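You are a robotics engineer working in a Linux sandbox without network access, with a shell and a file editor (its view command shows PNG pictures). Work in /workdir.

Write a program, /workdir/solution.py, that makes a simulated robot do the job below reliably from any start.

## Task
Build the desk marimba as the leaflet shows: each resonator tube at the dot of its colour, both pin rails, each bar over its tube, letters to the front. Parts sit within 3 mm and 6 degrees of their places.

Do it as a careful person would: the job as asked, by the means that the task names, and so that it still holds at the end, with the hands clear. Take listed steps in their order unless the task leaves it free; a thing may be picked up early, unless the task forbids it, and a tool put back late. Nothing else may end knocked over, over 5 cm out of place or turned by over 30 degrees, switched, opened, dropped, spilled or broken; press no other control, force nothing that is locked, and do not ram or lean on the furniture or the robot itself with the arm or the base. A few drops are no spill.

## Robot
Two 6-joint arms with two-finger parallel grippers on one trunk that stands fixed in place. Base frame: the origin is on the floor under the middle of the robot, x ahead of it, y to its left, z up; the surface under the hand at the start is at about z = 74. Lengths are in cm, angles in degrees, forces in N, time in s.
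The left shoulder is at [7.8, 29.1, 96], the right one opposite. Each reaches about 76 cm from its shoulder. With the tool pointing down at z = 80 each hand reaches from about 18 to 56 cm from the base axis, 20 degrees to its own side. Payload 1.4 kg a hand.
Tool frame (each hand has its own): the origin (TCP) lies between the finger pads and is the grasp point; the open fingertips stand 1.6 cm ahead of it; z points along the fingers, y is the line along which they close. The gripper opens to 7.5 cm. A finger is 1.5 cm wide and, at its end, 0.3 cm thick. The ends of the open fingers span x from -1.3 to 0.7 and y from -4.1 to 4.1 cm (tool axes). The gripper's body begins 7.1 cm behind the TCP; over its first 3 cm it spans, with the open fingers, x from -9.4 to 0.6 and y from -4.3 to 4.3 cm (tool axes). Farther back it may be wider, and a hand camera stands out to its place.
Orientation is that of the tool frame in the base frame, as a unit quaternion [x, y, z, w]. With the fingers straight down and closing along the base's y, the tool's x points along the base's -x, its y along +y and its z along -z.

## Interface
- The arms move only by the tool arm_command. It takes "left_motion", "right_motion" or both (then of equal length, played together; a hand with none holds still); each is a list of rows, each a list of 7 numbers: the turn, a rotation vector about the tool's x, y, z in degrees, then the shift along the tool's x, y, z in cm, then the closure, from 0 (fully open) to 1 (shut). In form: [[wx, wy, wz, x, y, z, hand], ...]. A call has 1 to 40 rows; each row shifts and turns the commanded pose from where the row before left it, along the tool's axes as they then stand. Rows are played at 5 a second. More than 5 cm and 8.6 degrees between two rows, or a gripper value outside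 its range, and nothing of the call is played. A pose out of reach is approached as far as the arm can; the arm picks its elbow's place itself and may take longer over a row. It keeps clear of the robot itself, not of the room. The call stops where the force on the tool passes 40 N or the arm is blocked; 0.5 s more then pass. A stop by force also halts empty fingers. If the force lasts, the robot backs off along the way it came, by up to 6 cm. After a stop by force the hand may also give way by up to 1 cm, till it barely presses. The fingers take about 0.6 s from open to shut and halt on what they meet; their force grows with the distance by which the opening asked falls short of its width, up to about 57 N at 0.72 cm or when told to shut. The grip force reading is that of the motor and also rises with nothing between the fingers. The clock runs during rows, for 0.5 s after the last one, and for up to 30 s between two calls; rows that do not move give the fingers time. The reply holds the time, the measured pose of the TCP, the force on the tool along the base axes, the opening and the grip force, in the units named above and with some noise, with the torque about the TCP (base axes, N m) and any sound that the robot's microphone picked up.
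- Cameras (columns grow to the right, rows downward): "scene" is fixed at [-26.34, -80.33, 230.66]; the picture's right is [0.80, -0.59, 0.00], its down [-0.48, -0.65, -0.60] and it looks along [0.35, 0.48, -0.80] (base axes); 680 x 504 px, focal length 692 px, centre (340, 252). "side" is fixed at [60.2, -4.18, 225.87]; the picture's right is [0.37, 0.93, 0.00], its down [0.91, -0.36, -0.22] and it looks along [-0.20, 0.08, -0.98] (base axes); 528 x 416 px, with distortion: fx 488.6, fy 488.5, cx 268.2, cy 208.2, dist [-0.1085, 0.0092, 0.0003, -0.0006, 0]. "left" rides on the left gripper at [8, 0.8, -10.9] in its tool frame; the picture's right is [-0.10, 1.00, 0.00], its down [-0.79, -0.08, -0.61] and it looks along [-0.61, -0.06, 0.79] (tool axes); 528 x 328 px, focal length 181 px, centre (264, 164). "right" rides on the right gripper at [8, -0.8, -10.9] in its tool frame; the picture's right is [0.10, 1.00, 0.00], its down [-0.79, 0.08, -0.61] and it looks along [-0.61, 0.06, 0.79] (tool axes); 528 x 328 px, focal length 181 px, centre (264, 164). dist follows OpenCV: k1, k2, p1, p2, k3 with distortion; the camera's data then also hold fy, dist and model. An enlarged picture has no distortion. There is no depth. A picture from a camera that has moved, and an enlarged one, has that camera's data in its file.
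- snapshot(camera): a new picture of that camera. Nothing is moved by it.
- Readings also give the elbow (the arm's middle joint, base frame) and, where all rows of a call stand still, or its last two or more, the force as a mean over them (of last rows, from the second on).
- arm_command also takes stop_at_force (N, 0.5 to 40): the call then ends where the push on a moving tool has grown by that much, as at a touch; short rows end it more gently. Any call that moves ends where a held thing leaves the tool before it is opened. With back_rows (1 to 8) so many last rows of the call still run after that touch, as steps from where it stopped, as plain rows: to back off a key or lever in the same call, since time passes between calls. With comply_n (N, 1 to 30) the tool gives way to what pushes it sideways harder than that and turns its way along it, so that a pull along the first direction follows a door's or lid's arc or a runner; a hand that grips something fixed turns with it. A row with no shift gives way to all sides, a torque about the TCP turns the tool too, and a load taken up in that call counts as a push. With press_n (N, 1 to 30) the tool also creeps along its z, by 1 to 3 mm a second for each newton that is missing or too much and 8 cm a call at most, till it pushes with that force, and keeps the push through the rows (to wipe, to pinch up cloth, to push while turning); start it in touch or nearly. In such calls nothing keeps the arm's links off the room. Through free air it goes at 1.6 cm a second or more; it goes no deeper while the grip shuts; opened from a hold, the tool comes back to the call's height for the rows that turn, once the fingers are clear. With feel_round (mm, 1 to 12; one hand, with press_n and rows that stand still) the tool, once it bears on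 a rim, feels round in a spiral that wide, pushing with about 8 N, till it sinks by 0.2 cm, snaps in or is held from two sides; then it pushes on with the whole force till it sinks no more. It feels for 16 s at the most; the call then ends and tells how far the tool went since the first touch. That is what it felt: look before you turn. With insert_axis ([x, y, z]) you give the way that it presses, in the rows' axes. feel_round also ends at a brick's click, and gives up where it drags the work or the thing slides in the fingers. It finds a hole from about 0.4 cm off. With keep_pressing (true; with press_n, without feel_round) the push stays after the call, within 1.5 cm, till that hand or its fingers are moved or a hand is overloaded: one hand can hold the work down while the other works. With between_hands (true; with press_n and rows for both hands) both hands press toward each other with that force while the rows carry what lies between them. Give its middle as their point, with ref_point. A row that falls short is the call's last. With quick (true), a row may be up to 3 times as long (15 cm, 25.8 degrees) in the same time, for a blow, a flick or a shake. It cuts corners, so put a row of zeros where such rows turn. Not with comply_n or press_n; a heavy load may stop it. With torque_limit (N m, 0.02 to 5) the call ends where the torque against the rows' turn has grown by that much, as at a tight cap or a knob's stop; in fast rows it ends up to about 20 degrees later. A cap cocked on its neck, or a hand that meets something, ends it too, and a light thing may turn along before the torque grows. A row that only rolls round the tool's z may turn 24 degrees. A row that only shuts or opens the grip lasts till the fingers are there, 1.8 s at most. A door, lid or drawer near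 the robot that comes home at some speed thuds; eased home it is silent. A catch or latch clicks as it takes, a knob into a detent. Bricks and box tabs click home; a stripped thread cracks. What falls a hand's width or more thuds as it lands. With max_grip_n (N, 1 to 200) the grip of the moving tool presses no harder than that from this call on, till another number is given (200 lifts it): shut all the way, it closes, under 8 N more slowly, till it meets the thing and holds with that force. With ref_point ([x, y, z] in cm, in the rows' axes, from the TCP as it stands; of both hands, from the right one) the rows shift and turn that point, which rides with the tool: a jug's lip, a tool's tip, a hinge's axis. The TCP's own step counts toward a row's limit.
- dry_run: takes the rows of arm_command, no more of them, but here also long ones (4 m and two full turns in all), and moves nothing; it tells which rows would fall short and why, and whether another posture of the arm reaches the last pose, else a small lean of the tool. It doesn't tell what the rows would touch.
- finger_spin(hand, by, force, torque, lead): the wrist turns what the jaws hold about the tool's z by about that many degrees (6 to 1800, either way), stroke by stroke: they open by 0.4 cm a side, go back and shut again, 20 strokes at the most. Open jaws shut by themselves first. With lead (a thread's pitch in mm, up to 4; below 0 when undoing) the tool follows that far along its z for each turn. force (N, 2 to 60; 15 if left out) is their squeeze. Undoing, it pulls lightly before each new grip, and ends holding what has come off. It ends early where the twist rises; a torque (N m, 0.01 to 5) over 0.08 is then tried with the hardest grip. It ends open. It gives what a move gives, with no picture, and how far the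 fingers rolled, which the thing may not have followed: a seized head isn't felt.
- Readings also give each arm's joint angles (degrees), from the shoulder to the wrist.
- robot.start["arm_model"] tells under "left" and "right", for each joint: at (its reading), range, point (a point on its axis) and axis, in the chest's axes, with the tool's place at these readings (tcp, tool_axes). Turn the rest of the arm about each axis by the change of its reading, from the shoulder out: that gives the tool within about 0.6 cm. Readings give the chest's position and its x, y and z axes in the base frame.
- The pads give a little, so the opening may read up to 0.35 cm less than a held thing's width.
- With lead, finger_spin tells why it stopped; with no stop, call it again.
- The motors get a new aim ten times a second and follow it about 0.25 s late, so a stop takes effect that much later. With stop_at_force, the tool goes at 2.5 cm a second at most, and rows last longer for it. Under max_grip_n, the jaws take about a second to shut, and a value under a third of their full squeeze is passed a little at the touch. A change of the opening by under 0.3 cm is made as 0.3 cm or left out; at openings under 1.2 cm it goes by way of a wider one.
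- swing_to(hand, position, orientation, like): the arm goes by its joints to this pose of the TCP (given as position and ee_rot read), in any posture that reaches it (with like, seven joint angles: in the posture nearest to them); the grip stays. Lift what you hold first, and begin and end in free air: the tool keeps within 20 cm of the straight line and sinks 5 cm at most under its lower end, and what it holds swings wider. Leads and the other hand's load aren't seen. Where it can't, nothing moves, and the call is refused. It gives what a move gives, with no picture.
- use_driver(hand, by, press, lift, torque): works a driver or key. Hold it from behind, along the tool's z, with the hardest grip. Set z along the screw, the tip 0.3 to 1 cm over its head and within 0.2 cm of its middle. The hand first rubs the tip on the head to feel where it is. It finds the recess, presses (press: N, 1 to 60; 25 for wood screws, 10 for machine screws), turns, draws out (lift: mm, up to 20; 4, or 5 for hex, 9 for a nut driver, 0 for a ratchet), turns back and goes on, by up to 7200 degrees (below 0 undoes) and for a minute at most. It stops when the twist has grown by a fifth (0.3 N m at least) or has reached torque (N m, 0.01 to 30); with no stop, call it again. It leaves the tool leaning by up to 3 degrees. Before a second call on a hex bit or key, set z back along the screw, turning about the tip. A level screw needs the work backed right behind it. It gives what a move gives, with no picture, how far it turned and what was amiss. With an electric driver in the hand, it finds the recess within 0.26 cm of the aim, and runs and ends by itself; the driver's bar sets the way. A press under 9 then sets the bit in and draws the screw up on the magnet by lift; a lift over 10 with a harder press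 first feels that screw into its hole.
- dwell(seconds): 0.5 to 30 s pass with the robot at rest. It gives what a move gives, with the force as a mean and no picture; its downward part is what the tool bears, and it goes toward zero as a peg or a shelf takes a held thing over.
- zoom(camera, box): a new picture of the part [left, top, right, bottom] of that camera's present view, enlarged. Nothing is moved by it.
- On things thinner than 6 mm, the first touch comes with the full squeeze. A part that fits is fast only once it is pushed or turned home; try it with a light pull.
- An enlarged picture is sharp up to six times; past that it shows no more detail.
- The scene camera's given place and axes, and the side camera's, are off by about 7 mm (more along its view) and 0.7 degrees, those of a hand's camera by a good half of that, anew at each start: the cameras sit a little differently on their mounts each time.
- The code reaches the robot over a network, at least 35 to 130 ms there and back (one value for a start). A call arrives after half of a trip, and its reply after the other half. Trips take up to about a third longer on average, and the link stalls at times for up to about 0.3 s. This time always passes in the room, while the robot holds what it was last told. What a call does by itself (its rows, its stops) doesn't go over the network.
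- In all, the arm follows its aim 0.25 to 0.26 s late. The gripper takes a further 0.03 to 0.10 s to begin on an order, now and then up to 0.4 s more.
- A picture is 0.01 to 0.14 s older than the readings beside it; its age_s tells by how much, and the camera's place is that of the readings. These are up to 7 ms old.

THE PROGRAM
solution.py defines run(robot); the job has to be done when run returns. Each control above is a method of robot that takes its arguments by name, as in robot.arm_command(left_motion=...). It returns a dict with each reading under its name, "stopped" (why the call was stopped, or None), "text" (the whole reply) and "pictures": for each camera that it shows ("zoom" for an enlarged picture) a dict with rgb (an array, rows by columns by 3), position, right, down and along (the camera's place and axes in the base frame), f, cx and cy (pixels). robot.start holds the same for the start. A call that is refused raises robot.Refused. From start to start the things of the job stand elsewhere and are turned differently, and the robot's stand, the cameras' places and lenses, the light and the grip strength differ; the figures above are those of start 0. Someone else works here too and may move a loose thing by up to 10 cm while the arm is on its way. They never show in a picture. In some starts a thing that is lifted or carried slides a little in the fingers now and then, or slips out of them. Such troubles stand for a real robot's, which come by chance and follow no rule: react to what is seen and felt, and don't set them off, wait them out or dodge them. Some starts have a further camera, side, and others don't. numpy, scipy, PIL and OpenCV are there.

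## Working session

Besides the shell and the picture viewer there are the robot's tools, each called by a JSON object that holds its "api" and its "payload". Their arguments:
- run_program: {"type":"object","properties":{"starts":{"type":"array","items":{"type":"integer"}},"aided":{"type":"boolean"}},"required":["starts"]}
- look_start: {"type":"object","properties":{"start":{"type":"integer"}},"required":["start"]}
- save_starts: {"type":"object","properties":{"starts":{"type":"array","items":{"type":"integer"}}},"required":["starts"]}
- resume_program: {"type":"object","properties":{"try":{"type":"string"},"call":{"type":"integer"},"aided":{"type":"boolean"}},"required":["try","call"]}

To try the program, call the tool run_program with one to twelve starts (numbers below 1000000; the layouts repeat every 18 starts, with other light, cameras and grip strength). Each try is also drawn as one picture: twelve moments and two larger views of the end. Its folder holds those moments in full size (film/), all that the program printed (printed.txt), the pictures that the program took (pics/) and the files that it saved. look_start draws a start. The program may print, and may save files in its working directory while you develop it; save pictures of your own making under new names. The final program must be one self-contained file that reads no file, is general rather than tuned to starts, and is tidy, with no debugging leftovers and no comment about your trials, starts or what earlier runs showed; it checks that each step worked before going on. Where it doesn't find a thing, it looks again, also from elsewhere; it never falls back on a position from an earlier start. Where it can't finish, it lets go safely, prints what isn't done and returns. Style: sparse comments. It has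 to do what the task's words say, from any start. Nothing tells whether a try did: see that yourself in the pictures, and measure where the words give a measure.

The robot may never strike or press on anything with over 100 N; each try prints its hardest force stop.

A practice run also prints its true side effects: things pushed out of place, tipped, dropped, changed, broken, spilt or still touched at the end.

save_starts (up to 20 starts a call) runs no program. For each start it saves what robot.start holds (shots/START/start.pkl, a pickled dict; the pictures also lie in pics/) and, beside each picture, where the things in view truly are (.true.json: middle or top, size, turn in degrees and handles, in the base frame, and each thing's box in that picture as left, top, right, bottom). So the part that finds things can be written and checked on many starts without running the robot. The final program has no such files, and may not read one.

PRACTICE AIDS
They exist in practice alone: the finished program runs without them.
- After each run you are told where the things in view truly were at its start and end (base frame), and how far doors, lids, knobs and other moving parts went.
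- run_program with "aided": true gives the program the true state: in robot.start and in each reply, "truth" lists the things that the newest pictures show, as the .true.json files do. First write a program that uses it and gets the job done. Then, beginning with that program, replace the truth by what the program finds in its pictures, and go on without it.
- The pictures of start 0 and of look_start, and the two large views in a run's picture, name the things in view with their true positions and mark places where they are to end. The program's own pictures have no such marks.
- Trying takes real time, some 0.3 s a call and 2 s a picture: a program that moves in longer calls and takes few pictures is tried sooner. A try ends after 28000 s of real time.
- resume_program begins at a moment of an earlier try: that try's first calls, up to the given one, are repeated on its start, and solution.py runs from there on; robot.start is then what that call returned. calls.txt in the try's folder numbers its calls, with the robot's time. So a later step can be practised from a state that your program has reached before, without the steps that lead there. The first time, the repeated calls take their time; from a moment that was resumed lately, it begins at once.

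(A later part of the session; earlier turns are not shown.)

```bash
cd /workdir && cat src/e_arm.py src/f_desk.py
```

```text
# ---------------------------------------------------------------- driving an arm

# Parts of a hand camera's field: left, top, right, bottom.
WHOLE, MIDDLE, FINGERTIPS = (0, 0, 1, 1), (0.17, 0, 0.83, 0.66), (0.32, 0.28, 0.68, 0.64)
HALVES = (0, 0, 0.54, 0.54), (0.46, 0, 1, 0.54)


class Setback(Exception):
    """A step did not work out."""


class Arm:
    """One arm and its camera. Poses are true ones: the readings' tilt and height errors are learnt."""

    def __init__(self, robot, hand):
        self.robot, self.hand = robot, hand
        self.note(robot.start)
        picture = robot.start["pictures"].get(hand) or self.picture(WHOLE)
        self.size = picture["rgb"].shape[1::-1]
        axes = Rotation.from_matrix(np.transpose([picture[k] for k in ("right", "down", "along")]))
        self.mount = inverse(self.reading) @ rigid(axes.as_matrix(), picture["position"])
        self.white = np.percentile(picture["rgb"], 85, axis=(0, 1))
        self.home = rigid(pointing(0), (26, 38 * SIDE[hand], 98))
        self.opening, self.held, self.grip = FULL_GAP, None, None
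        self.postures, self.errors, self.weights = np.zeros((0, 6)), np.zeros((0, 3)), np.zeros((0, 3))

    def note(self, reply):
        rot = Rotation.from_quat(reply[f"{self.hand}_ee_rot"]).as_matrix()
        self.reading = rigid(rot, reply[f"{self.hand}_position"])
        self.gap = reply[f"{self.hand}_finger_gap"]
        self.force = np.array(reply[f"{self.hand}_ft_force"])

    def kinship(self, postures):
        return 1 + np.exp(-0.5 * (norm(postures[..., None, :] - self.postures) / 70) ** 2)

    def corrected(self, poses, sign=1):
        """True poses for readings or, with sign -1, the readings that give true poses."""
        q = joint_angles(self.hand, poses)
        error = sign * self.kinship(q) @ self.weights
        tilt = Rotation.from_rotvec(q[..., :1] * UP, degrees=True).apply(error * (1, 1, 0))
        poses = poses.copy()
        poses[..., :3, :3] = Rotation.from_rotvec(tilt, degrees=True).as_matrix() @ poses[..., :3, :3]
        poses[..., 2, 3] += error[..., 2]
        return poses

    def learn(self, change):
        """Takes in that the hand is truly tilted about x and y, and higher, by so much more."""
        q = joint_angles(self.hand, self.reading)
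        error = self.kinship(q) @ self.weights + turn(0, 0, -q[0]) @ change
        apart = norm(self.postures - q) > 8
        self.postures, self.errors = np.vstack([self.postures[apart], q]), np.vstack([self.errors[apart], error])
        noise = np.diag(np.r_[np.full(apart.sum(), 0.02), 1e-5])
        self.weights = np.linalg.solve(self.kinship(self.postures) + noise, self.errors)

    @property
    def pose(self):
        return self.corrected(self.reading)

    def play(self, steps, rest=1, **options):
        closure = 1 - self.opening / FULL_GAP
        steps = np.diff(np.cumsum([np.zeros(6), *steps, *np.zeros((rest, 6))], 0).round(2), axis=0)
        rows = [[*step, float(closure)] for step in steps.round(2).tolist()]
        for first in range(0, len(rows), 40):
            reply = self.robot.arm_command(**{f"{self.hand}_motion": rows[first:first + 40]}, **options)
            self.note(reply)
            if self.held:
                self.held.pose = self.pose @ self.grip
                if self.gap < 0.6 * self.held.width:
                    part, self.held = self.held, None
                    raise Setback(f"the {part.name} slipped out")
            if reply["stopped"]:
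                raise Setback(f"the {self.hand} arm was stopped: {reply['stopped']}")

    def follow(self, poses, pace=3.2):
        steps, last = [], self.reading
        for pose in poses:
            start, aim = last, self.corrected(pose, -1)
            whole = inverse(start) @ aim
            count = 1 + int(max(norm(whole[:3, 3]), norm(turn_of(whole)) / 2.5) / pace)
            for i in range(count):
                reached = blend(start, aim, (i + 1) / count)
                step, last = inverse(last) @ reached, reached
                steps.append([*turn_of(step), *step[:3, 3]])
        self.play(steps)

    def settle(self, target, points, within, rounds=3):
        """Repeats a move in free air until the joints' friction leaves the tool's points close enough."""
        for _ in range(rounds):
            self.follow([target], 1.2)
            if norm(apply(self.pose, points) - apply(target, points)).max() < within:
                break

    def above(self, pose, level):
        """The pose, raised until the hand and what it holds are over the level."""
        points = gripper(self.gap)
        if self.held:
            points = np.vstack([points, apply(self.grip, self.held.shell)])
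        return raised(pose, max(0, level - apply(pose, points)[:, 2].min()))

    def travel(self, target, level):
        """Goes up to the level and across, to as near over the target as the arm reaches."""
        start, end = self.above(self.pose, level), within_reach(self.hand, self.above(target, level))
        rise = [within_reach(self.hand, raised(self.pose, h)) for h in np.arange(3, start[2, 3] - self.pose[2, 3], 3)]
        self.follow(rise + crossing(self.hand, start, end))
        log("travel", self.hand, show(end), "off", self.pose[:3, 3] - end[:3, 3], joint_angles(self.hand, self.reading).round())  #dbg
        if norm(self.pose[:3, 3] - end[:3, 3]) > 1:
            self.follow([end])
        if norm(self.pose[:3, 3] - end[:3, 3]) > 4:
            raise Setback(f"the {self.hand} arm fell short")

    def open_to(self, gap):
        self.opening, self.held = min(gap, FULL_GAP), None
        self.play([], rest=3)

    def shut(self):
        self.opening = 0.0
        self.play([], rest=6, max_grip_n=40)

    def picture(self, crop):
        if crop == WHOLE:
            return self.robot.snapshot(camera=self.hand)["pictures"][self.hand]
        corners = [round(share * side) for share, side in zip(crop, 2 * self.size)]
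        return self.robot.zoom(camera=self.hand, box=corners)["pictures"]["zoom"]

    def look(self, *crops):
        """Views of the given parts of the camera's field."""
        tool = self.pose
        pad = grid((-0.15, 0.15), (-0.1, 0.1), (0.2,))
        hidden = [(finger(side, self.gap)[:, None] + pad).reshape(-1, 3) for side in (-1, 1)]
        hidden = [apply(tool, points) for points in hidden + [grid((-9.4, 1.5), (-4.8, 4.8), (-6.5, -12))]]
        return [View(self.picture(crop), tool @ self.mount, self.white, hidden) for crop in crops]

    def calibrate(self):
        """Finds the camera's white from the table and its place on the hand from the fingertips."""
        whites, brightest = [], 0
        for tilt in (30, 15, -12, 0):
            self.travel(rigid(pointing(0, tilt), self.home[:3, 3] + (tilt / 4, 0, 0)), TABLE + 18)
            view = self.look(WHOLE)[0]
            pixels = view.project(grid(np.arange(26, 52.0), SIDE[self.hand] * np.arange(10, 44.0), [TABLE]))
            colours = view.rgb[view.cells(pixels[view.sees(pixels)])] * self.white
            whites.append(np.median(colours[colours.sum(1) >= np.percentile(colours.sum(1), 60)], 0))
            close = self.picture(FINGERTIPS)
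            brightest = np.maximum(brightest, cv2.GaussianBlur(close["rgb"], (0, 0), 1))
        self.white = np.median(whites, 0)
        view = View({**close, "rgb": brightest}, self.mount, self.white)
        cv2.imwrite(f"tips_{self.hand}.png", brightest[..., ::-1])  #dbg
        light = view.rgb.max(2)
        _, labels = cv2.connectedComponents((light < 0.55 * np.percentile(light, 75)).astype(np.uint8))
        lhs, rhs = np.zeros((3, 3)), np.zeros(3)
        for side, roots in zip((-1, 1), np.array_split(labels[-1], 2)):
            cells = np.argwhere(labels == np.bincount(roots[roots > 0], minlength=1).argmax())
            top = cells[cells[:, 0] < cells[:, 0].min() + 7]
            ray = unit(view.rays(np.array([[top[:, 1].mean() + 0.5, top[:, 0].min()]]))[0])
            across = np.eye(3) - np.outer(ray, ray)
            lhs, rhs = lhs + across, rhs + across @ (0.5, side * (self.gap / 2 + 0.12), 1.5)
        place = np.linalg.lstsq(lhs, rhs, rcond=None)[0]
        log("mount", self.hand, self.gap, place - self.mount[:3, 3], self.white)  #dbg
        if norm(place - self.mount[:3, 3]) < 1.5:
            self.mount[:3, 3] = place


# ---------------------------------------------------------------- what is where

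RESTING = [0, 1, 5]
ROBOT_PLATE = box(BLACK, 0, 0, 32.8, 84.6, 0, 84.7)


def clearance(solid, points):
    """Distance of points from a solid and from the space under it."""
    flat = np.abs(points[..., :2] - (solid.x, solid.y))
    side = norm(flat) - solid.half[0] if solid.round else norm(np.maximum(flat - solid.half, 0))
    return np.hypot(np.maximum(side, 0), np.maximum(points[..., 2] - solid.high, 0))


def off_table(pose):
    """Tilt about x and y, and height over the table."""
    return np.r_[np.degrees(np.cross(UP, pose[:3, 2]))[:2], pose[2, 3] - TABLE]


def level_error(fits, pivot, doubt):
    """Tilt about the pivot and height by which things that stand on the table seem to be off it."""
    error = np.zeros(3)
    for slack in (30, 10, 3, 1, 1):
        lhs, rhs = np.diag(1 / np.square(doubt)), np.zeros(3)
        for found in fits:
            if lean(found.pose) < 15:
                x, y, _ = np.radians(found.pose[:3, 3] - pivot)
                rows = np.array([(1, 0, 0), (0, 1, 0), (y, -x, 1)])
                weight = np.linalg.inv(found.spread[np.ix_(RESTING, RESTING)] + np.diag((0.1, 0.1, 0.006)))
                off = off_table(found.pose) - rows @ error
                weight /= (1 + off @ weight @ off / (12 * slack ** 2)) ** 2
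                lhs, rhs = lhs + rows.T @ weight @ rows, rhs + rows.T @ weight @ off_table(found.pose)
        error = np.linalg.solve(lhs, rhs)
    return error


def grounded(pose, spread):
    """The likeliest pose flat on the table, unless the thing plainly lies otherwise."""
    off, doubt = off_table(pose), spread[np.ix_(RESTING, RESTING)]
    if lean(pose) > 20 or off @ np.linalg.solve(doubt + np.diag((2, 2, 0.05)), off) > 14:
        return pose
    change = -spread[:, RESTING] @ np.linalg.solve(doubt + np.diag((0.02, 0.02, 0.001)), off)
    return planar(*(pose[:2, 3] + change[3:5]), TABLE, heading(pose[:3, 0]) + change[2])


class Desk:
    """The map of the kit, kept up from the hands' pictures."""

    def __init__(self):
        self.frame = Frame()
        self.rails = [Rail(1), Rail(-1)]
        self.parts = [*map(Tube, range(8)), *self.rails, *map(Bar, range(8))]
        self.area = None

    def known(self, but=None):
        return [b for b in [self.frame, *self.parts] if b.pose is not None and b is not but]

    @property
    def ceiling(self):
        return TABLE + 2 + (BOARD_TOP + PIN_TOP if any(r.seated for r in self.rails) else DOWEL_TOP)

    def move(self, body, pose):
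        for part in self.parts:
            if part.seated and body is self.frame:
                part.pose = pose @ inverse(body.pose) @ part.pose
        body.pose = pose

    def room(self, points, but=None):
        """Free distance round points, up to 4 cm."""
        room = np.minimum(clearance(ROBOT_PLATE, points), 4)
        for body in self.known(but):
            shell = apply(body.pose, body.shell)
            low, high = shell.min(0) - 4, shell.max(0) + 4
            near = (points[..., 0] > low[0]) & (points[..., 1] > low[1]) & (points < high).all(-1)
            local = apply(inverse(body.pose), points[near])
            if lean(body.pose) < 20:
                apart = np.min([clearance(s, local) for s in body.solids if s.high - s.low > 0.1], 0)
            else:
                apart = norm(local - np.clip(local, body.low, body.high))
            room[near] = np.minimum(room[near], apart)
        return room

    def refit(self, views, body, pose, loose, search):
        bodies = [(body.solids, np.eye(4))]
        joined = [r for r in self.rails if r.seated and body is self.frame]
        bodies += [(r.solids, inverse(body.pose) @ r.pose) for r in joined]
        shell, others = apply(pose, body.shell), []
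        for other in self.known(body):
            at = pose @ inverse(body.pose) @ other.pose if other.seated and body is self.frame else other.pose
            local = apply(inverse(at), shell)
            if other not in joined and norm(local - np.clip(local, other.low, other.high)).min() < 9:
                others.append((other.solids, at))
        found = fit(views, bodies, pose, loose, others, search, 0.25 if isinstance(body, Tube) else 0.45)
        note_fit(views, body, bodies, others, found)  #dbg
        return found

    def plausible(self, views, body, found, least):
        if found.quality < least or found.count < 25:
            return False
        if isinstance(body, Rail):
            return not any(abs(apply(inverse(found.pose), r.centre)[0]) < 1.2 and not r.seated
                           for r in self.known(body) if r in self.rails)
        if body is self.frame:
            return True
        patch = next(s for s in body.solids if s.material == body.key)
        points = apply(found.pose, ring(patch.x, patch.y, patch.high, patch.half[0] - 0.2, 16))
        for view in views[::-1]:
            pixels = view.project(points)
            pixels = pixels[view.sees(pixels)]
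            if len(pixels) > 6:
                return material_shares(view.colours(pixels[None])[0])[:8].sum(1).argmax() == body.key
        return True

    def track(self, views, body):
        """The body's fit near where it was."""
        for yaw in (0, 5, -5) if body.sweep else (0,):
            guess = turned(body.pose, turn(0, 0, yaw), views[0].pose[:3, 3])
            found = self.refit(views, body, guess, (4, 4, 5, 1.5, 1.5, 1), 1.4)
            if self.plausible(views, body, found, 0.62):
                return found
        return None

    def detect(self, views, body, fallen=False):
        """The body's best fit anywhere in view; a fallen one may lie on its side or on the frame."""
        def on_desk(points):
            return (points[:, 0] > 10) & (points[:, 0] < 75) & (norm(points - views[0].pose[:3, 3]) < 62)

        rests = [np.eye(4)] + (body.tumbles if fallen else [])
        heights = (0, PLATE_TOP + 0.5, BOARD_TOP + PIN_TOP - 1) if fallen else (0,)
        keys = (1, 4, 6, WOOD) if body is self.frame else (body.key,)
        guesses = [pose for rest, height, key in itertools.product(rests, heights, keys)
                   for pose in candidates(views[0], body.solids, raised(rest, TABLE + height), key, body.sweep
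                                          if lean(rest) < 1 else 360, on_desk, 6 if body in self.rails else 2)]
        for bar in [p for p in self.parts if p.seated and isinstance(p, Bar) and body is self.frame][::3]:
            guesses += [pose @ inverse(bar.seat) for pose in candidates(
                views[0], bar.solids, planar(0, 0, TABLE + bar.seat[2, 3]), bar.key, 360, on_desk, 1)]
        loose = (15, 15, 15, 2, 2, 2) if fallen else (4, 4, 5, 2, 2, 1.5)
        fits = [self.refit(views, body, guess, loose, 0.9) for guess in guesses]
        fits = [found for found in fits if self.plausible(views, body, found, 0.58)]
        return max(fits, key=lambda found: found.quality * found.count ** 0.15, default=None)

    def observe(self, arm, views, wanted=(), fallen=False):
        """Updates the wanted bodies and those near the hand, levels the arm by them, returns those seen."""
        tcp = arm.pose[:3, 3]
        near = {}
        for body in self.known(arm.held):
            shell = apply(body.pose, body.shell)
            if not body.seated and views[0].sees(views[0].project(shell)).mean() > 0.3:
                near[body] = norm(shell - tcp).min()
        reach = 20 + 0.6 * (tcp[2] - TABLE)
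        fits = {}
        for body in dict.fromkeys([*wanted, *(b for b in sorted(near, key=near.get)[:6] if near[b] < reach)]):
            found = body.pose is not None and self.track(views, body) or self.detect(views, body)
            if not found and fallen and body in wanted and body is not self.frame:
                found = self.detect(views, body, fallen)
            if found:
                fits[body] = found
                self.move(body, found.pose)
            else:  #dbg
                log("   missed", body.name)  #dbg
        error = level_error(fits.values(), tcp, (1.5, 1.5, 0.5) if len(arm.postures) > 2 else (4, 4, 1))
        mend = raised(turned(np.eye(4), turn(-error[0], -error[1], 0), tcp), -error[2])
        if fits:
            arm.learn(-error)
        for view in views:
            view.pose = arm.pose @ arm.mount
        if arm.held:
            arm.held.pose = arm.pose @ arm.grip
        log("  observe", arm.hand, "level", error, *(f"| {b.name} {f.quality:.2f}/{f.count} {off_table(mend @ f.pose)}" for b, f in fits.items()))  #dbg
        for body, found in fits.items():
            self.move(body, grounded(mend @ found.pose, found.spread))
        return list(fits)
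```

```bash
cd /workdir && cat src/g_plan.py src/h_job.py
```

```text
# ---------------------------------------------------------------- choosing grasps

PAD = np.array([0.0, 0.0, 1.1])
EXTRA_STOP = 5.0


def grasps_of(part):
    """Tool poses on the part, and how awkward each is."""
    tilts = [-20, -10, 0, 10, 20, 27, 34] + ([-45, 45] if isinstance(part, Tube) else [])
    rolls = (-24, -12, 0, 12, 24) if isinstance(part, Rail) else (0,)
    poses, costs = [], []
    for (along, height), yaw, tilt, roll in itertools.product(
            part.holds, (90, -90) if isinstance(part, Bar) else (90,), tilts, rolls):
        rot = pointing(yaw, tilt, roll)
        poses.append(rigid(rot, (0, along, height + 0.015 * abs(roll)) - rot @ PAD))
        costs.append(((tilt - 8) / 25) ** 2 + (along / (0.15 * part.high[1] + 2)) ** 2 + abs(roll) / 3)
    return np.array(poses), np.array(costs)


def spun(part, poses):
    """Every pose, in each of the turns that leave the part alike."""
    return np.asarray(poses)[:, None] @ np.array([planar(0, 0, 0, spin) for spin in part.spins])


def elbow_room(desk, part, tools, gap):
    """The hand's least clearance in each pose, as a multiple of how far off it may be there."""
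    local = gripper(gap)
    points = (tools[:, :3, :3] @ local.T).transpose(0, 2, 1) + tools[:, None, :3, 3]
    room = np.minimum(desk.room(points, part), 3 * (points[..., 2] - TABLE))
    room = np.minimum(room, desk.area[:, 1].max() + 9 - points[..., 1])
    return (room / (0.1 + 0.06 * norm(local - PAD))).min(1)


def strain(desk, arm, part, tools, rise):
    """How hard it is for the arm to come down to each tool pose from rise above it; inf if it can't."""
    shape, tools = tools.shape[:-2], tools.reshape(-1, 4, 4)
    cost = np.full(len(tools), np.inf)
    index = np.flatnonzero(reach_margin(arm.hand, tools) > -10)
    for chunk in np.array_split(index, 1 + len(index) // 1500) if len(index) else ():
        low = arm.corrected(tools[chunk], -1)
        margin = np.minimum(reach_margin(arm.hand, low), reach_margin(arm.hand, planar(0, 0, rise) @ low) + 2)
        chunk, low, margin = chunk[margin > 0], low[margin > 0], margin[margin > 0]
        room = elbow_room(desk, part, tools[chunk], part.width + 0.2)
        cost[chunk] = (6 * np.maximum(1 - margin / 15, 0) ** 2 + 7 * np.maximum(1 - room / 3, 0) ** 2
                       + np.where(room > 0.3, 0, np.where(room > 0, 15, np.inf))
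                       + (norm(joint_angles(arm.hand, low)[:, 4:]) / 130) ** 2)
    return cost.reshape(shape)


def stops_for(desk, part):
    """Free places among the kit where the part can be put down to be taken anew, and their costs."""
    low, high = desk.area.min(0), desk.area.max(0)
    spots = [p for p in grid(np.arange(22, high[0], 3.5), np.arange(low[1], high[1], 6), [TABLE])
             if cv2.pointPolygonTest(desk.area, tuple(p[:2]), True) > 1]
    poses = np.array([planar(*spot, yaw) for spot in spots for yaw in range(0, max(part.sweep, 1), 30)])
    base = part.shell[part.shell[:, 2] == 0]
    points = (poses[:, :3, :3] @ base.T).transpose(0, 2, 1) + poses[:, None, :3, 3]
    room = np.minimum(desk.room(points, part), (high + 3 - points[..., :2]).min(-1)).min(1)
    cost = 4 * (1 - room / 4) ** 2 + norm(poses[:, :2, 3] - (desk.frame.pose[:2, 3] - (18, 0))) / 25
    free = np.flatnonzero((room > 0.9) & (poses[:, 0, 3] < desk.frame.pose[0, 3]))
    best = free[np.argsort(cost[free])[:60 if len(part.spins) > 1 else 160]]
    return poses[best], cost[best] + EXTRA_STOP


class Route:
    """The cheapest way of a part to its seat, by either hand and with up to two stops on the table."""

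    def __init__(self, desk, arms, part):
        self.desk, self.arms, self.part = desk, arms, part
        self.grasps, self.awkward = grasps_of(part)
        self.to_seat = self.strains([raised(desk.frame.pose @ part.seat, 0.4)], part.entry + 2)[:, 0].min(1) + self.awkward

    def strains(self, poses, rise):
        """By arm, pose, spin and grasp."""
        tools = spun(self.part, poses)[:, :, None] @ self.grasps
        return np.array([strain(self.desk, arm, self.part, tools, rise) for arm in self.arms])

    @cached_property
    def stops(self):
        """The stops, the cost from each on, and by arm and grasp the cost by way of the best stop."""
        poses, cost = stops_for(self.desk, self.part)
        if not len(poses):
            return poses, cost, np.full_like(self.to_seat, np.inf)
        there, rest = self.strains(poses, 3).min(2), self.to_seat
        for _ in range(2):
            onward = cost + (there + (self.awkward + rest)[:, None]).min((0, 2))
            by_stop = (there + onward[:, None]).min(1)
            rest = np.minimum(self.to_seat, by_stop)
        return poses, onward, by_stop

    def first_grasp(self, failed):
        """The arm, the part's pose in the spin that suits it, and the grasp; failed ones are shunned."""
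        poses = spun(self.part, [self.part.pose])[0]
        here = self.strains([self.part.pose], 3)[:, 0] + self.awkward
        for arm, tool in failed:
            unlike = norm((poses[:, None] @ self.grasps - tool) @ np.r_[CAMERA_BLOCK, 1])
            here[self.arms.index(arm)] += 4 * np.exp(-(unlike / 4) ** 2)
        total = here + self.to_seat[:, None]
        if total.min() > here.min() + self.to_seat.min() + EXTRA_STOP:
            total = np.minimum(total, here + self.stops[2][:, None])
        if not np.isfinite(total.min()):
            raise Setback(f"no way to take the {self.part.name} to its place")
        arm, spin, grasp = np.unravel_index(total.argmin(), total.shape)
        log("plan", self.part.name, HANDS[arm], show(poses[spin] @ self.grasps[grasp]), "total %.1f here %.1f seat %.1f" % (total.min(), here[arm, spin, grasp], self.to_seat[arm, grasp]))  #dbg
        return self.arms[arm], poses[spin], self.grasps[grasp]

    def destination(self, arm, may_seat):
        """Where the arm best takes the part as it now holds it, and whether that is the seat."""
        part, grasp = self.part, inverse(arm.grip)
        seats = spun(part, [self.desk.frame.pose @ part.seat])[0]
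        like = norm((self.grasps - grasp) @ np.r_[CAMERA_BLOCK, 1]) + norm((self.grasps - grasp)[:, :3, 3])
        direct = strain(self.desk, arm, part, planar(0, 0, 0.6) @ seats @ grasp, part.entry + 1)
        direct += self.awkward[like.argmin()] - 2 if may_seat else np.inf
        log("destination direct %.1f best %.1f" % (direct.min(), self.to_seat.min()))  #dbg
        if direct.min() > self.to_seat.min() + EXTRA_STOP and len(self.stops[0]):
            stops = spun(part, self.stops[0])
            cost = strain(self.desk, arm, part, stops @ grasp, 3) + np.minimum(self.stops[1], 99)[:, None]
            if cost.min() < direct.min():
                return stops[np.unravel_index(cost.argmin(), cost.shape)], False
        if not np.isfinite(direct.min()):
            raise Setback(f"nowhere to take the {part.name}")
        return seats[direct.argmin()], True


# ---------------------------------------------------------------- the job

# Places to look from, for the left hand: x, y, z, yaw and tilt.
LOOKOUTS = [(26, 38, 98, 0, 0), (26, 12, 98, 0, 0), (40, 40, 97, 0, 8), (30, 22, 94, -80, 10),
            (24, 52, 96, 0, -5), (40, 14, 97, -20, 12), (34, 34, 96, 60, 10), (30, 44, 94, -70, 0)]


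class Job:
    def __init__(self, robot):
        self.desk = Desk()
        self.arms = [Arm(robot, hand) for hand in HANDS]
        self.mishaps = (Setback, robot.Refused)

    def park(self, arm):
        if norm(arm.pose[:3, 3] - arm.home[:3, 3]) > 3:
            arm.travel(arm.home, self.desk.ceiling)

    def go_over(self, arm, target):
        for other in self.arms:
            if other is not arm:
                self.park(other)
        arm.travel(target, self.desk.ceiling)

    def search(self, wanted, fallen=False, least=0):
        """Looks from one place after another until all the wanted bodies are seen; returns the others."""
        places = [(arm, rigid(pointing(SIDE[arm.hand] * yaw, tilt), (x, SIDE[arm.hand] * y, z)))
                  for x, y, z, yaw, tilt in LOOKOUTS for arm in self.arms if not arm.held]
        if wanted[0].pose is not None:
            places.sort(key=lambda place: norm(apply(place[1], (-6, 0, 20))[:2] - wanted[0].centre[:2]))
        for count, (arm, place) in enumerate(places):
            if not wanted and count >= least:
                break
            self.go_over(arm, place)
            if arm.opening < FULL_GAP:
                arm.open_to(FULL_GAP)
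            views = arm.look(WHOLE, *HALVES)
            seen = self.desk.observe(arm, views, wanted, fallen)
            wanted = [body for body in wanted if body not in seen]
        return wanted

    def survey(self):
        desk = self.desk
        for arm in self.arms:
            arm.calibrate()
        if desk.frame in self.search([desk.frame, *desk.parts], least=6):
            raise Setback("the frame was not found")
        corners = np.vstack([apply(body.pose, body.shell) for body in desk.known()])
        desk.area = cv2.convexHull(corners[:, :2].astype(np.float32))[:, 0]
        log_map(self)  #dbg

    def opening_for(self, part, tool):
        """The widest opening that leaves the fingers as much room outside as inside."""
        for extra in (2.4, 1.8, 1.3, 0.9, 0.6):
            if self.desk.room(apply(tool, gripper(part.width + extra)), part).min() > 0.4 * extra:
                return part.width + extra
        return part.width + 0.35

    def pick(self, arm, part, grasp):
        """Takes the part; returns False if it lies so differently that the grasp must be chosen anew."""
        desk, planned = self.desk, part.pose @ grasp
        self.go_over(arm, raised(planned, 7))
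        for crop, height in ((WHOLE, 4.0), (WHOLE, 1.8), (MIDDLE, 1.5), (MIDDLE, 1.5)):
            if part not in desk.observe(arm, arm.look(crop), [part]):
                raise Setback(f"the {part.name} is not where it was")
            poses = spun(part, [part.pose])[0]
            part.pose = poses[np.argmax((poses @ grasp)[:, :3, 1] @ planned[:3, 1])]
            target = part.pose @ grasp
            change, off = inverse(planned) @ target, (target - arm.pose)[:3, 3]
            log("  pick", height, "off", off, turn_of(inverse(arm.pose) @ target), "change", change[:3, 3], turn_of(change))  #dbg
            if (norm(change[:3, 3]) > 3.5 or norm(turn_of(change)) > 12
                    or not np.isfinite(strain(desk, arm, part, target, 1.5))):
                return False
            if norm(off[:2]) < 0.3 and -off[2] < 2.4:
                break
            arm.opening = max(self.opening_for(part, target), part.width + 0.8)
            arm.follow([within_reach(arm.hand, raised(target, -off[2])), raised(target, height)], 2)
        arm.follow([target], 1)
        if abs(arm.pose[2, 3] - target[2, 3]) > 0.1:
            arm.follow([target], 1)
        log("  at", (target - arm.pose)[:3, 3], arm.force)  #dbg
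        if norm((target - arm.pose)[:3, 3]) > 0.7:
            raise Setback(f"the fingers did not get round the {part.name}")
        arm.shut()
        log("  gap", arm.gap, arm.force)  #dbg
        if not -0.8 < arm.gap - part.width < 0.6:
            raise Setback(f"the fingers missed the {part.name}")
        arm.held, arm.grip = part, inverse(arm.pose) @ part.pose
        arm.grip[1, 3] = inverse(grasp)[1, 3]
        self.lift(arm)
        return True

    def lift(self, arm):
        """Draws the held part out from under the robot's plate if need be, lifts it and sees how it is held."""
        part, start = arm.held, arm.pose
        shell = apply(part.pose, part.shell)
        out = next((x for x in np.arange(0, 8, 0.5) if clearance(ROBOT_PLATE, shell + (x, 0, 0)).min() > 1.2), 8)
        if out:
            arm.follow([shifted(start, (out, 0, 0.15))], 1)
        arm.follow([within_reach(arm.hand, raised(arm.pose, 3))], 1.5)
        for search in (0.6, 1.2):
            if self.check_grip(arm, arm.look(MIDDLE), (6, 2, 2, 0.15, 0.4, 0.4), search):
                return
        raise Setback(f"the {part.name} is not held as it should be")

    def check_grip(self, arm, views, loose, search):
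        part = arm.held
        found = self.desk.refit(views, part, arm.pose @ arm.grip, loose, search)
        d = inverse(arm.pose @ arm.grip) @ found.pose  #dbg
        log("   grip %.2f/%d" % (found.quality, found.count), turn_of(d), d[:3, 3])  #dbg
        if found.quality > 0.5:
            part.pose, arm.grip = found.pose, inverse(arm.pose) @ found.pose
        return found.quality > 0.5

    def release(self, arm):
        part = arm.held
        arm.open_to(self.opening_for(part, arm.pose))
        arm.follow([raised(arm.pose, 2), within_reach(arm.hand, raised(arm.pose, 5))], 1.5)

    def put_down(self, arm, stop):
        part = arm.held
        self.go_over(arm, stop @ inverse(arm.grip))
        for height in (2.0, 0.0):
            views = arm.look(WHOLE)
            self.desk.observe(arm, views)
            self.check_grip(arm, views, (6, 2, 2, 0.1, 0.5, 0.5), 0.8)
            target = stop @ inverse(arm.grip)
            over = within_reach(arm.hand, raised(target, (arm.pose - target)[2, 3]))
            arm.follow([over, raised(target, height)], 0.8 + height)
        log("  put", show(part.pose), arm.force)  #dbg
        self.release(arm)
        self.desk.observe(arm, arm.look(WHOLE), [part])

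    def offsets(self, arm, seat):
        """Looks; returns how far each foot of the held part is from its seat, in the frame's axes."""
        desk, part = self.desk, arm.held
        views = arm.look(MIDDLE)
        if not (self.check_grip(arm, views, (2, 0.5, 0.5, 0.04, 0.2, 0.2), 0.4)
                or self.check_grip(arm, views, (12, 2, 2, 0.1, 1, 1), 1.4)):
            raise Setback(f"the {part.name} has shifted in the fingers")
        found = desk.refit(views, desk.frame, desk.frame.pose, (1, 1, 1, 0.3, 0.3, 0.3), 0.5)
        if found.quality < 0.55:
            found = desk.track(views, desk.frame) or desk.detect(views, desk.frame)
        if not found:
            raise Setback("the frame is out of sight")
        desk.move(desk.frame, found.pose)
        off = apply(inverse(found.pose) @ part.pose, part.feet) - apply(seat, part.feet)
        log("  offsets %.2f/%d" % (found.quality, found.count), *(off - part.entry * UP), turn_of(inverse(seat) @ inverse(found.pose) @ part.pose), arm.force)  #dbg
        return off

    def insert(self, arm, goal):
        """Lowers the held part into its seat by sight; where it meets something, it lifts and aims anew."""
        desk, part = self.desk, arm.held
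        seat = inverse(desk.frame.pose) @ goal
        self.go_over(arm, raised(goal, part.entry + 3.5) @ inverse(arm.grip))
        if desk.frame not in desk.observe(arm, arm.look(WHOLE), [desk.frame]):
            raise Setback("the frame is not where it was")

        def tool_for(height):
            return desk.frame.pose @ shifted(seat, (*nudges[0], height)) @ inverse(arm.grip)

        nudges = [np.zeros(2), np.zeros(2), *ring(0, 0, 0, 1.5 * part.play, 4)[[0, 2, 1, 3], :2]]
        aim, waits, free = part.entry + 2.0, 0, arm.force[2]
        for _ in range(50):
            if aim > part.entry:
                arm.settle(tool_for(aim), apply(arm.grip, part.feet), 0.07 * max(1, 3 * (aim - part.entry)))
            else:
                arm.follow([tool_for(aim)], 0.8)
            off = self.offsets(arm, seat)
            height = off[:, 2].max()
            blocked = aim < part.entry and (height > aim + 0.45 or arm.force[2] > free + 9)
            if height < (0.65 if blocked else 0.35):
                return self.release(arm)
            if blocked:
                log("  BLOCKED")  #dbg
                arm.follow([raised(arm.pose, 1.2 + height - aim)], 1.2)
                aim, waits = min(height, part.entry) + 0.35, 0
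                if len(nudges) == 1:
                    break
                nudges.pop(0)
            elif height > part.entry + 0.65:
                aim = part.entry + max(0.35, (height - part.entry) / 2 - 0.1)
            elif aim > part.entry and norm(off[:, :2] - nudges[0]).max() > part.play and waits < 3:
                aim, waits = part.entry + 0.3 - 0.04 * waits, waits + 1
            else:
                aim = max(0.1, height - (0.8 if height > part.entry - 0.9 else 1.4))
        raise Setback(f"the {part.name} does not go in")

    def inspect(self, arm, part):
        """Whether the part is seen to sit in its place."""
        desk = self.desk
        views = arm.look(MIDDLE)
        frame = desk.track(views, desk.frame)
        if not frame:
            return False
        part.pose = frame.pose @ inverse(desk.frame.pose) @ part.pose
        desk.move(desk.frame, frame.pose)
        found = desk.refit(views, part, part.pose, (2, 2, 2, 0.3, 0.3, 0.5), 0.6)
        log("  inspect %.2f/%d frame %.2f" % (found.quality, found.count, frame.quality))  #dbg
        if found.quality < 0.5:
            return False
        part.pose = found.pose
        return self.sits(part)

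    def sits(self, part):
        middle = part.high * UP
        for seat in spun(part, [self.desk.frame.pose @ part.seat])[0]:
            off = inverse(seat) @ part.pose
            if abs(turn_of(off)[2]) < (5 if part.sweep else 8):
                log("  sits", part.name, apply(off, middle) - middle, turn_of(off))  #dbg
                return norm(apply(off, middle) - middle) < 0.3 and lean(off) < 5
        return False

    def withdraw(self, arm):
        """Ends a failed step with the hand empty and clear."""
        if arm.held:
            arm.travel(arm.pose, self.desk.ceiling)
            self.put_down(arm, Route(self.desk, self.arms, arm.held).destination(arm, False)[0])
        elif arm.opening == 0:
            arm.open_to(arm.gap + 0.8)
        arm.travel(arm.pose, self.desk.ceiling)

    def fit_part(self, part):
        failed, lost = [], part.pose is None
        for _ in range(10):
            arm = None
            try:
                if lost and self.search([part], fallen=True):
                    return
                lost = False
                part.seated = self.sits(part)
                if part.seated or len(failed) > 4:
                    return
                route = Route(self.desk, self.arms, part)
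                arm, part.pose, grasp = route.first_grasp(failed)
                tool = part.pose @ grasp
                if not self.pick(arm, part, grasp):
                    continue
                goal, final = route.destination(arm, True)
                if final:
                    self.insert(arm, goal)
                    lost = not self.inspect(arm, part)
                else:
                    self.put_down(arm, goal)
            except self.mishaps as mishap:
                print(f"{part.name}: {mishap}")
                lost = True
                if not arm:
                    return
                failed.append((arm, tool))
                self.withdraw(arm)

    def build(self):
        self.survey()
        for part in self.desk.parts:
            if part.name.split()[1] not in KINDS: continue  #dbg
            log("=====", part.name)  #dbg
            self.fit_part(part)
            log("=====", part.name, "seated" if part.seated else "FAILED")  #dbg
        for arm in self.arms:
            self.park(arm)


def run(robot):
    job = Job(robot)
    job.build()
    undone = [part.name for part in job.desk.parts if not part.seated]
    print("Not in place: " + ", ".join(undone) if undone else "The marimba is built.")
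```

```bash
cd /workdir && cat dev/build.py dev/debug.py dev/cal.py dev/ov.py dev/lg dev/replay.py dev/ed.py; ls runs; ls runs/010_start1 | head -20
```

```text
import glob,sys,re
src=''.join(open(f).read().rstrip('\n')+'\n\n\n' for f in sorted(glob.glob('/workdir/src/*.py'))).rstrip('\n')+'\n'
if 'final' in sys.argv:
    src=''.join(l for l in src.splitlines(True) if not l.rstrip().endswith('#dbg'))
else:
    src+=open('/workdir/dev/debug.py').read()+'KINDS=%r\n'%([a for a in sys.argv[1:] if not a.endswith('.py')] or ['tube','rail','bar'],)
    for a in sys.argv[1:]:
        if a.endswith('.py'): src+=open(a).read()
open('/workdir/solution.py','w').write(src); compile(src,'s','exec'); print(src.count('\n'),'lines')


# ================= development only
import pickle, time, traceback, builtins
np.set_printoptions(precision=2, suppress=True, linewidth=250)
_T0 = time.time(); _LOG = None; _REC = None; FITS = []
def log(*a):
    if _LOG: builtins.print("%4d %4.0fs" % (len(_REC.rec), time.time() - _T0), *a, file=_LOG, flush=True)
def print(*a):
    log("!!", *a); builtins.print(*a)
def show(p):
    R = p[:3, :3] @ DOWNWARD if p[2, 2] < -.3 else p[:3, :3]
    y, r, t = Rotation.from_matrix(R).as_euler("ZXY", degrees=True)
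    return "(%.1f %.1f %.1f y%.0f t%.0f r%.0f)" % (*p[:3, 3], y, -t, r)
def log_map(job):
    log("map", *(f"{b.name} {show(b.pose)};" for b in job.desk.known()))
def note_fit(views, body, bodies, others, found):
    FITS.append(dict(call=len(_REC.rec), name=body.name, views=[(v.number, v.pose, v.white, v.hidden) for v in views],
                     bodies=[(_KEY(s), p) for s, p in bodies], others=[(_KEY(s), p) for s, p in others], pose=found.pose, q=found.quality, n=found.count))
def _KEY(s): return (len(s), int(s[0].material), int(s[1].material))
_view_init = View.__init__
def _vi(self, picture, pose, white, hidden=()):
    _view_init(self, picture, pose, white, hidden); self.number = picture.get("number"); self.white = white
    self.hidden = [cv2.convexHull(np.clip(self.project(c), -1e4, 1e4).astype(np.int32)) for c in hidden]
View.__init__ = _vi
class Recorder:
    def __init__(s, robot):
        s.r = robot; s.start = robot.start; s.Refused = robot.Refused; s.rec = []; s.npic = 0
    def __getattr__(s, name):
        def f(**k):
            r = getattr(s.r, name)(**k)
            keep = {a: b for a, b in r.items() if a != "pictures"}; keep["pictures"] = {}
            for c, p in (r.get("pictures") or {}).items():
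                p["number"] = s.npic; s.npic += 1; keep["pictures"][c] = {a: b for a, b in p.items() if a != "rgb"}
            s.rec.append((name, k, keep))
            for line in r["text"].splitlines():
                if any(w in line.lower() for w in ("sound", "heard", "thud", "short", "stop")): log("TEXT", line[:250])
            return r
        return f
_run = run
def run(robot):
    global _LOG, _REC
    _LOG = open("log.txt", "w"); _REC = Recorder(robot)
    try:
        _run(_REC)
    except Exception:
        print(traceback.format_exc()[-700:])
    finally:
        pickle.dump((robot.start, _REC.rec), open("rec.pkl", "wb")); pickle.dump(FITS, open("fits.pkl", "wb"))
        log("cpu", time.process_time())
import sys,pickle,cv2,numpy as np,builtins
sys.path[:0]=['/workdir','/workdir/dev']
from replay import *; from solution import *; import solution as S
from scipy.spatial import cKDTree
print=builtins.print
D=Desk(); BODY={b.name:b for b in [D.frame,*D.parts]}; SOL={S._KEY(b.solids):b.solids for b in BODY.values()}
def sol(k): return SOL.get(k) or next(v for q,v in SOL.items() if q[1]==k[1] and q[1]<8)
def records(n,pick):
    d=rundir(n); P=pics(d); F=pickle.load(open(d+'/fits.pkl','rb')); start,rec=pickle.load(open(d+'/rec.pkl','rb'))
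    meta={p['number']:p for _,_,r in rec for p in r['pictures'].values()}
    def view(n,pose,white,hidden):
        v=View({**meta[n],'rgb':cv2.imread(P[n])[:,:,::-1]},pose,white)
        for h in hidden: cv2.fillConvexPoly(v.free,h,0)
        return v
    for f in pick(F):
        yield dict(f,views=[view(*v) for v in f['views']],others=[(sol(k),p) for k,p in f['others']],bodies=[(sol(k),p) for k,p in f['bodies']])
def bundle(model,P,G,free,spans=(.25,.2,.15,.1,.1)):
    P=dict(P)
    for span in spans:
        m=len(free); n=m+6*len(G); A=np.diag([10.]*m+[.1]*(n-m)); b=np.zeros(n); E=[]
        for gi,g in enumerate(G):
            T=g['pose']; sl=np.r_[np.arange(m),m+6*gi+np.arange(6)]
            for v in g['views']:
                X,N,a,o=visible_edges(v,[(model(P,g['name']),T)],g['others'],.3)
                if len(X)<5: continue
                sc=v.f/np.median((X-v.pose[:3,3])@v.pose[:3,2]); reach=max(3,int(span*sc))
                off,su=match_edges(v,X,N,a,o,reach); px=v.project(X); J=[]; eye=apply(inverse(T),v.pose[:3,3])
                for k in free:
                    Q=dict(P);Q[k]+=1e-5; X2=apply(T,np.vstack([outline(s,eye,.3)[0] for s in model(Q,g['name'])]))
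                    d,ix=cKDTree(X2).query(X); J.append(np.where(d<1e-3,((v.project(X2[ix])-px)*N).sum(1)/1e-5,0))
                for e in np.eye(6)*1e-4:
                    J.append(((v.project((X-T[:3,3])@turn(e[:3]).T+T[:3,3]+e[3:])-px)*N).sum(1)/1e-4)
                J=np.array(J).T; w=(su>.12)*su/(1+(off/max(.7,.4*reach))**2)**1.5
                A[np.ix_(sl,sl)]+=J.T@(J*w[:,None]); b[sl]+=J.T@(w*off); E+=list(off[su>.12])
        x=np.linalg.solve(A,b)
        for k,d in zip(free,x): P[k]+=d
        for gi,g in enumerate(G):
            e=x[m+6*gi:][:6]; g['pose']=rigid(turn(e[:3])@g['pose'][:3,:3],g['pose'][:3,3]+e[3:])
    sd=np.sqrt(np.diag(np.linalg.inv(A)))
    print('med err',np.median(np.abs(E)).round(2),'mean',np.mean(np.clip(E,-1,1)).round(2),' '.join(f'{k}={P[k]:.3f}({s:.3f})' for k,s in zip(free,sd)))
    return P
def overlay(v,bodies,others=(),sc=1.6,step=.4):
    im=cv2.resize(np.clip(v.rgb*190,0,255).astype(np.uint8)[:,:,::-1],None,fx=sc,fy=sc,interpolation=cv2.INTER_CUBIC)
    X,N,i,o=visible_edges(v,bodies,others,step)
    if len(X):
        off,su=match_edges(v,X,N,i,o,3)
        for q,e,s in zip(v.project(X),off,su):
            cv2.circle(im,(int((q[0]*sc-.5)*16),int((q[1]*sc-.5)*16)),12,(0,255,0) if s>.12 and abs(e)<1.2 else (0,255,255) if s>.12 else (0,0,255),-1,cv2.LINE_AA,4)
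    return im
def sheet(ims,cols,f='/tmp/a.png'):
    ims=list(ims)
    while len(ims)%cols: ims.append(ims[0]*0)
    cv2.imwrite(f,np.vstack([np.hstack(ims[i:i+cols]) for i in range(0,len(ims),cols)]))
"""ov.py RUN cols scale call[:name[:view]] ... : overlays of the recorded fits -> /tmp/a.png"""
import sys,pickle,cv2,numpy as np
sys.path[:0]=['/workdir','/workdir/dev']
from replay import *; import solution as S
d=rundir(sys.argv[1]); cols=int(sys.argv[2]); sc=float(sys.argv[3]); P=pics(d); F=pickle.load(open(d+'/fits.pkl','rb')); start,rec=pickle.load(open(d+'/rec.pkl','rb'))
meta={p['number']:p for _,_,r in rec for p in r['pictures'].values()}
D=S.Desk(); SOL={S._KEY(b.solids):b.solids for b in [D.frame,*D.parts]}
def view(n,pose,white,hidden):
    v=S.View({**meta[n],'rgb':cv2.imread(P[n])[:,:,::-1]},pose,white)
    for h in hidden: cv2.fillConvexPoly(v.free,h,0)
    return v
ims=[]
for a in sys.argv[4:]:
    a=a.split(':')+['','']; call=int(a[0]); fs=[f for f in F if f['call']==call and a[1] in f['name']]
    best={}
    for f in fs:
        if f['name'] not in best or f['q']>=best[f['name']]['q']: best[f['name']]=f
    for vi in ([int(a[2])] if a[2] else range(len(fs[0]['views']))):
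        im=cv2.resize(cv2.imread(P[fs[0]['views'][vi][0]]),None,fx=sc,fy=sc,interpolation=cv2.INTER_CUBIC)
        for h in fs[0]['views'][vi][3]: cv2.polylines(im,[(h*sc).astype(np.int32)],True,(255,128,0))
        for f in best.values():
            v=view(*f['views'][vi]); X,N,i,o=S.visible_edges(v,[(SOL[k],f['pose']@p) for k,p in f['bodies']],[(SOL[k],p) for k,p in f['others']],.25 if 'tube' in f['name'] else .45)
            if not len(X): continue
            off,su=S.match_edges(v,X,N,i,o,3)
            for q,e,s in zip(v.project(X),off,su):
                cv2.circle(im,(int((q[0]*sc-.5)*16),int((q[1]*sc-.5)*16)),14,(0,255,0) if s>.12 and abs(e)<1.2 else (0,255,255) if s>.12 else (0,0,255),-1,cv2.LINE_AA,4)
        cv2.putText(im,f"{call} "+' '.join(f"{f['name']} {f['q']:.2f}" for f in best.values()),(3,12),0,.4,(255,255,0)); ims.append(im)
while len(ims)%cols: ims.append(ims[0]*0)
cv2.imwrite('/tmp/a.png',np.vstack([np.hstack(ims[i:i+cols]) for i in range(0,len(ims),cols)]))
#!/bin/bash
# lg RUN_START from to [width] [pattern]
n=$(printf %03d ${1%_*}); awk -v a=$2 -v b=$3 '$1>=a && $1<=b' /workdir/runs/${n}_start${1#*_}/log.txt | grep -E "${5:-.}" | sed -E 's/^ *([0-9]+) +[0-9]+s +/\1 /; s/ +/ /g; s/\[ /[/g; s/ \]/]/g; s/([[ -])0\./\1./g' | cut -c1-${4:-150}
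"""replay.py RUN : runs the present solution.py on the recorded replies of that run (log in /tmp/replay)"""
import sys,glob,pickle,cv2,os
sys.path.insert(0,'/workdir')
def rundir(n):
    a=(str(n)+'_*').split('_'); return glob.glob(f'/workdir/runs/{int(a[0]):03d}_start{a[1]}')[0]
def pics(d): return sorted((f for f in glob.glob(d+'/pics/*.png') if not os.path.basename(f).startswith('000_')),key=lambda f:int(os.path.basename(f).split('_')[0]))
class Replay:
    class Refused(Exception): pass
    def __init__(s,n,upto=10**9):
        d=rundir(n); s.start,s.rec=pickle.load(open(d+'/rec.pkl','rb')); s.pics=pics(d); s.i=0; s.upto=upto
    def __getattr__(s,name):
        def f(**k):
            if s.i>=min(len(s.rec),s.upto): raise SystemExit('end of record')
            n,k0,r=s.rec[s.i]; s.i+=1
            if n!=name: raise SystemExit(f'diverged at {s.i}: {name} vs {n}')
            for p in r['pictures'].values(): p['rgb']=cv2.imread(s.pics[p['number']])[:,:,::-1].copy()
            return r
        return f
if __name__=='__main__':
    import solution
    os.makedirs('/tmp/replay',exist_ok=True); os.chdir('/tmp/replay'); solution.run(Replay(sys.argv[1],*map(int,sys.argv[2:])))
def sub(f,*pairs):
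    import glob
    f=glob.glob('/workdir/src/'+f+'_*.py')[0] if len(f)==1 else f
    s=open(f).read()
    for a,b in zip(pairs[::2],pairs[1::2]):
        if isinstance(a,tuple):
            i=s.index(a[0]); j=s.index(a[1],i) if a[1] else len(s); s=s[:i]+b+s[j:]
        else:
            assert a in s,a; s=s.replace(a,b)
    open(f,'w').write(s)
002_start6
003_start6
004_start4
005_start16
006_start7
007_start1
008_start1
009_start1
010_start1
010_start12
calls.txt
film
film.png
fits.pkl
log.txt
pics
printed.txt
rec.pkl
solution.py
tips_left.png
tips_right.png
```

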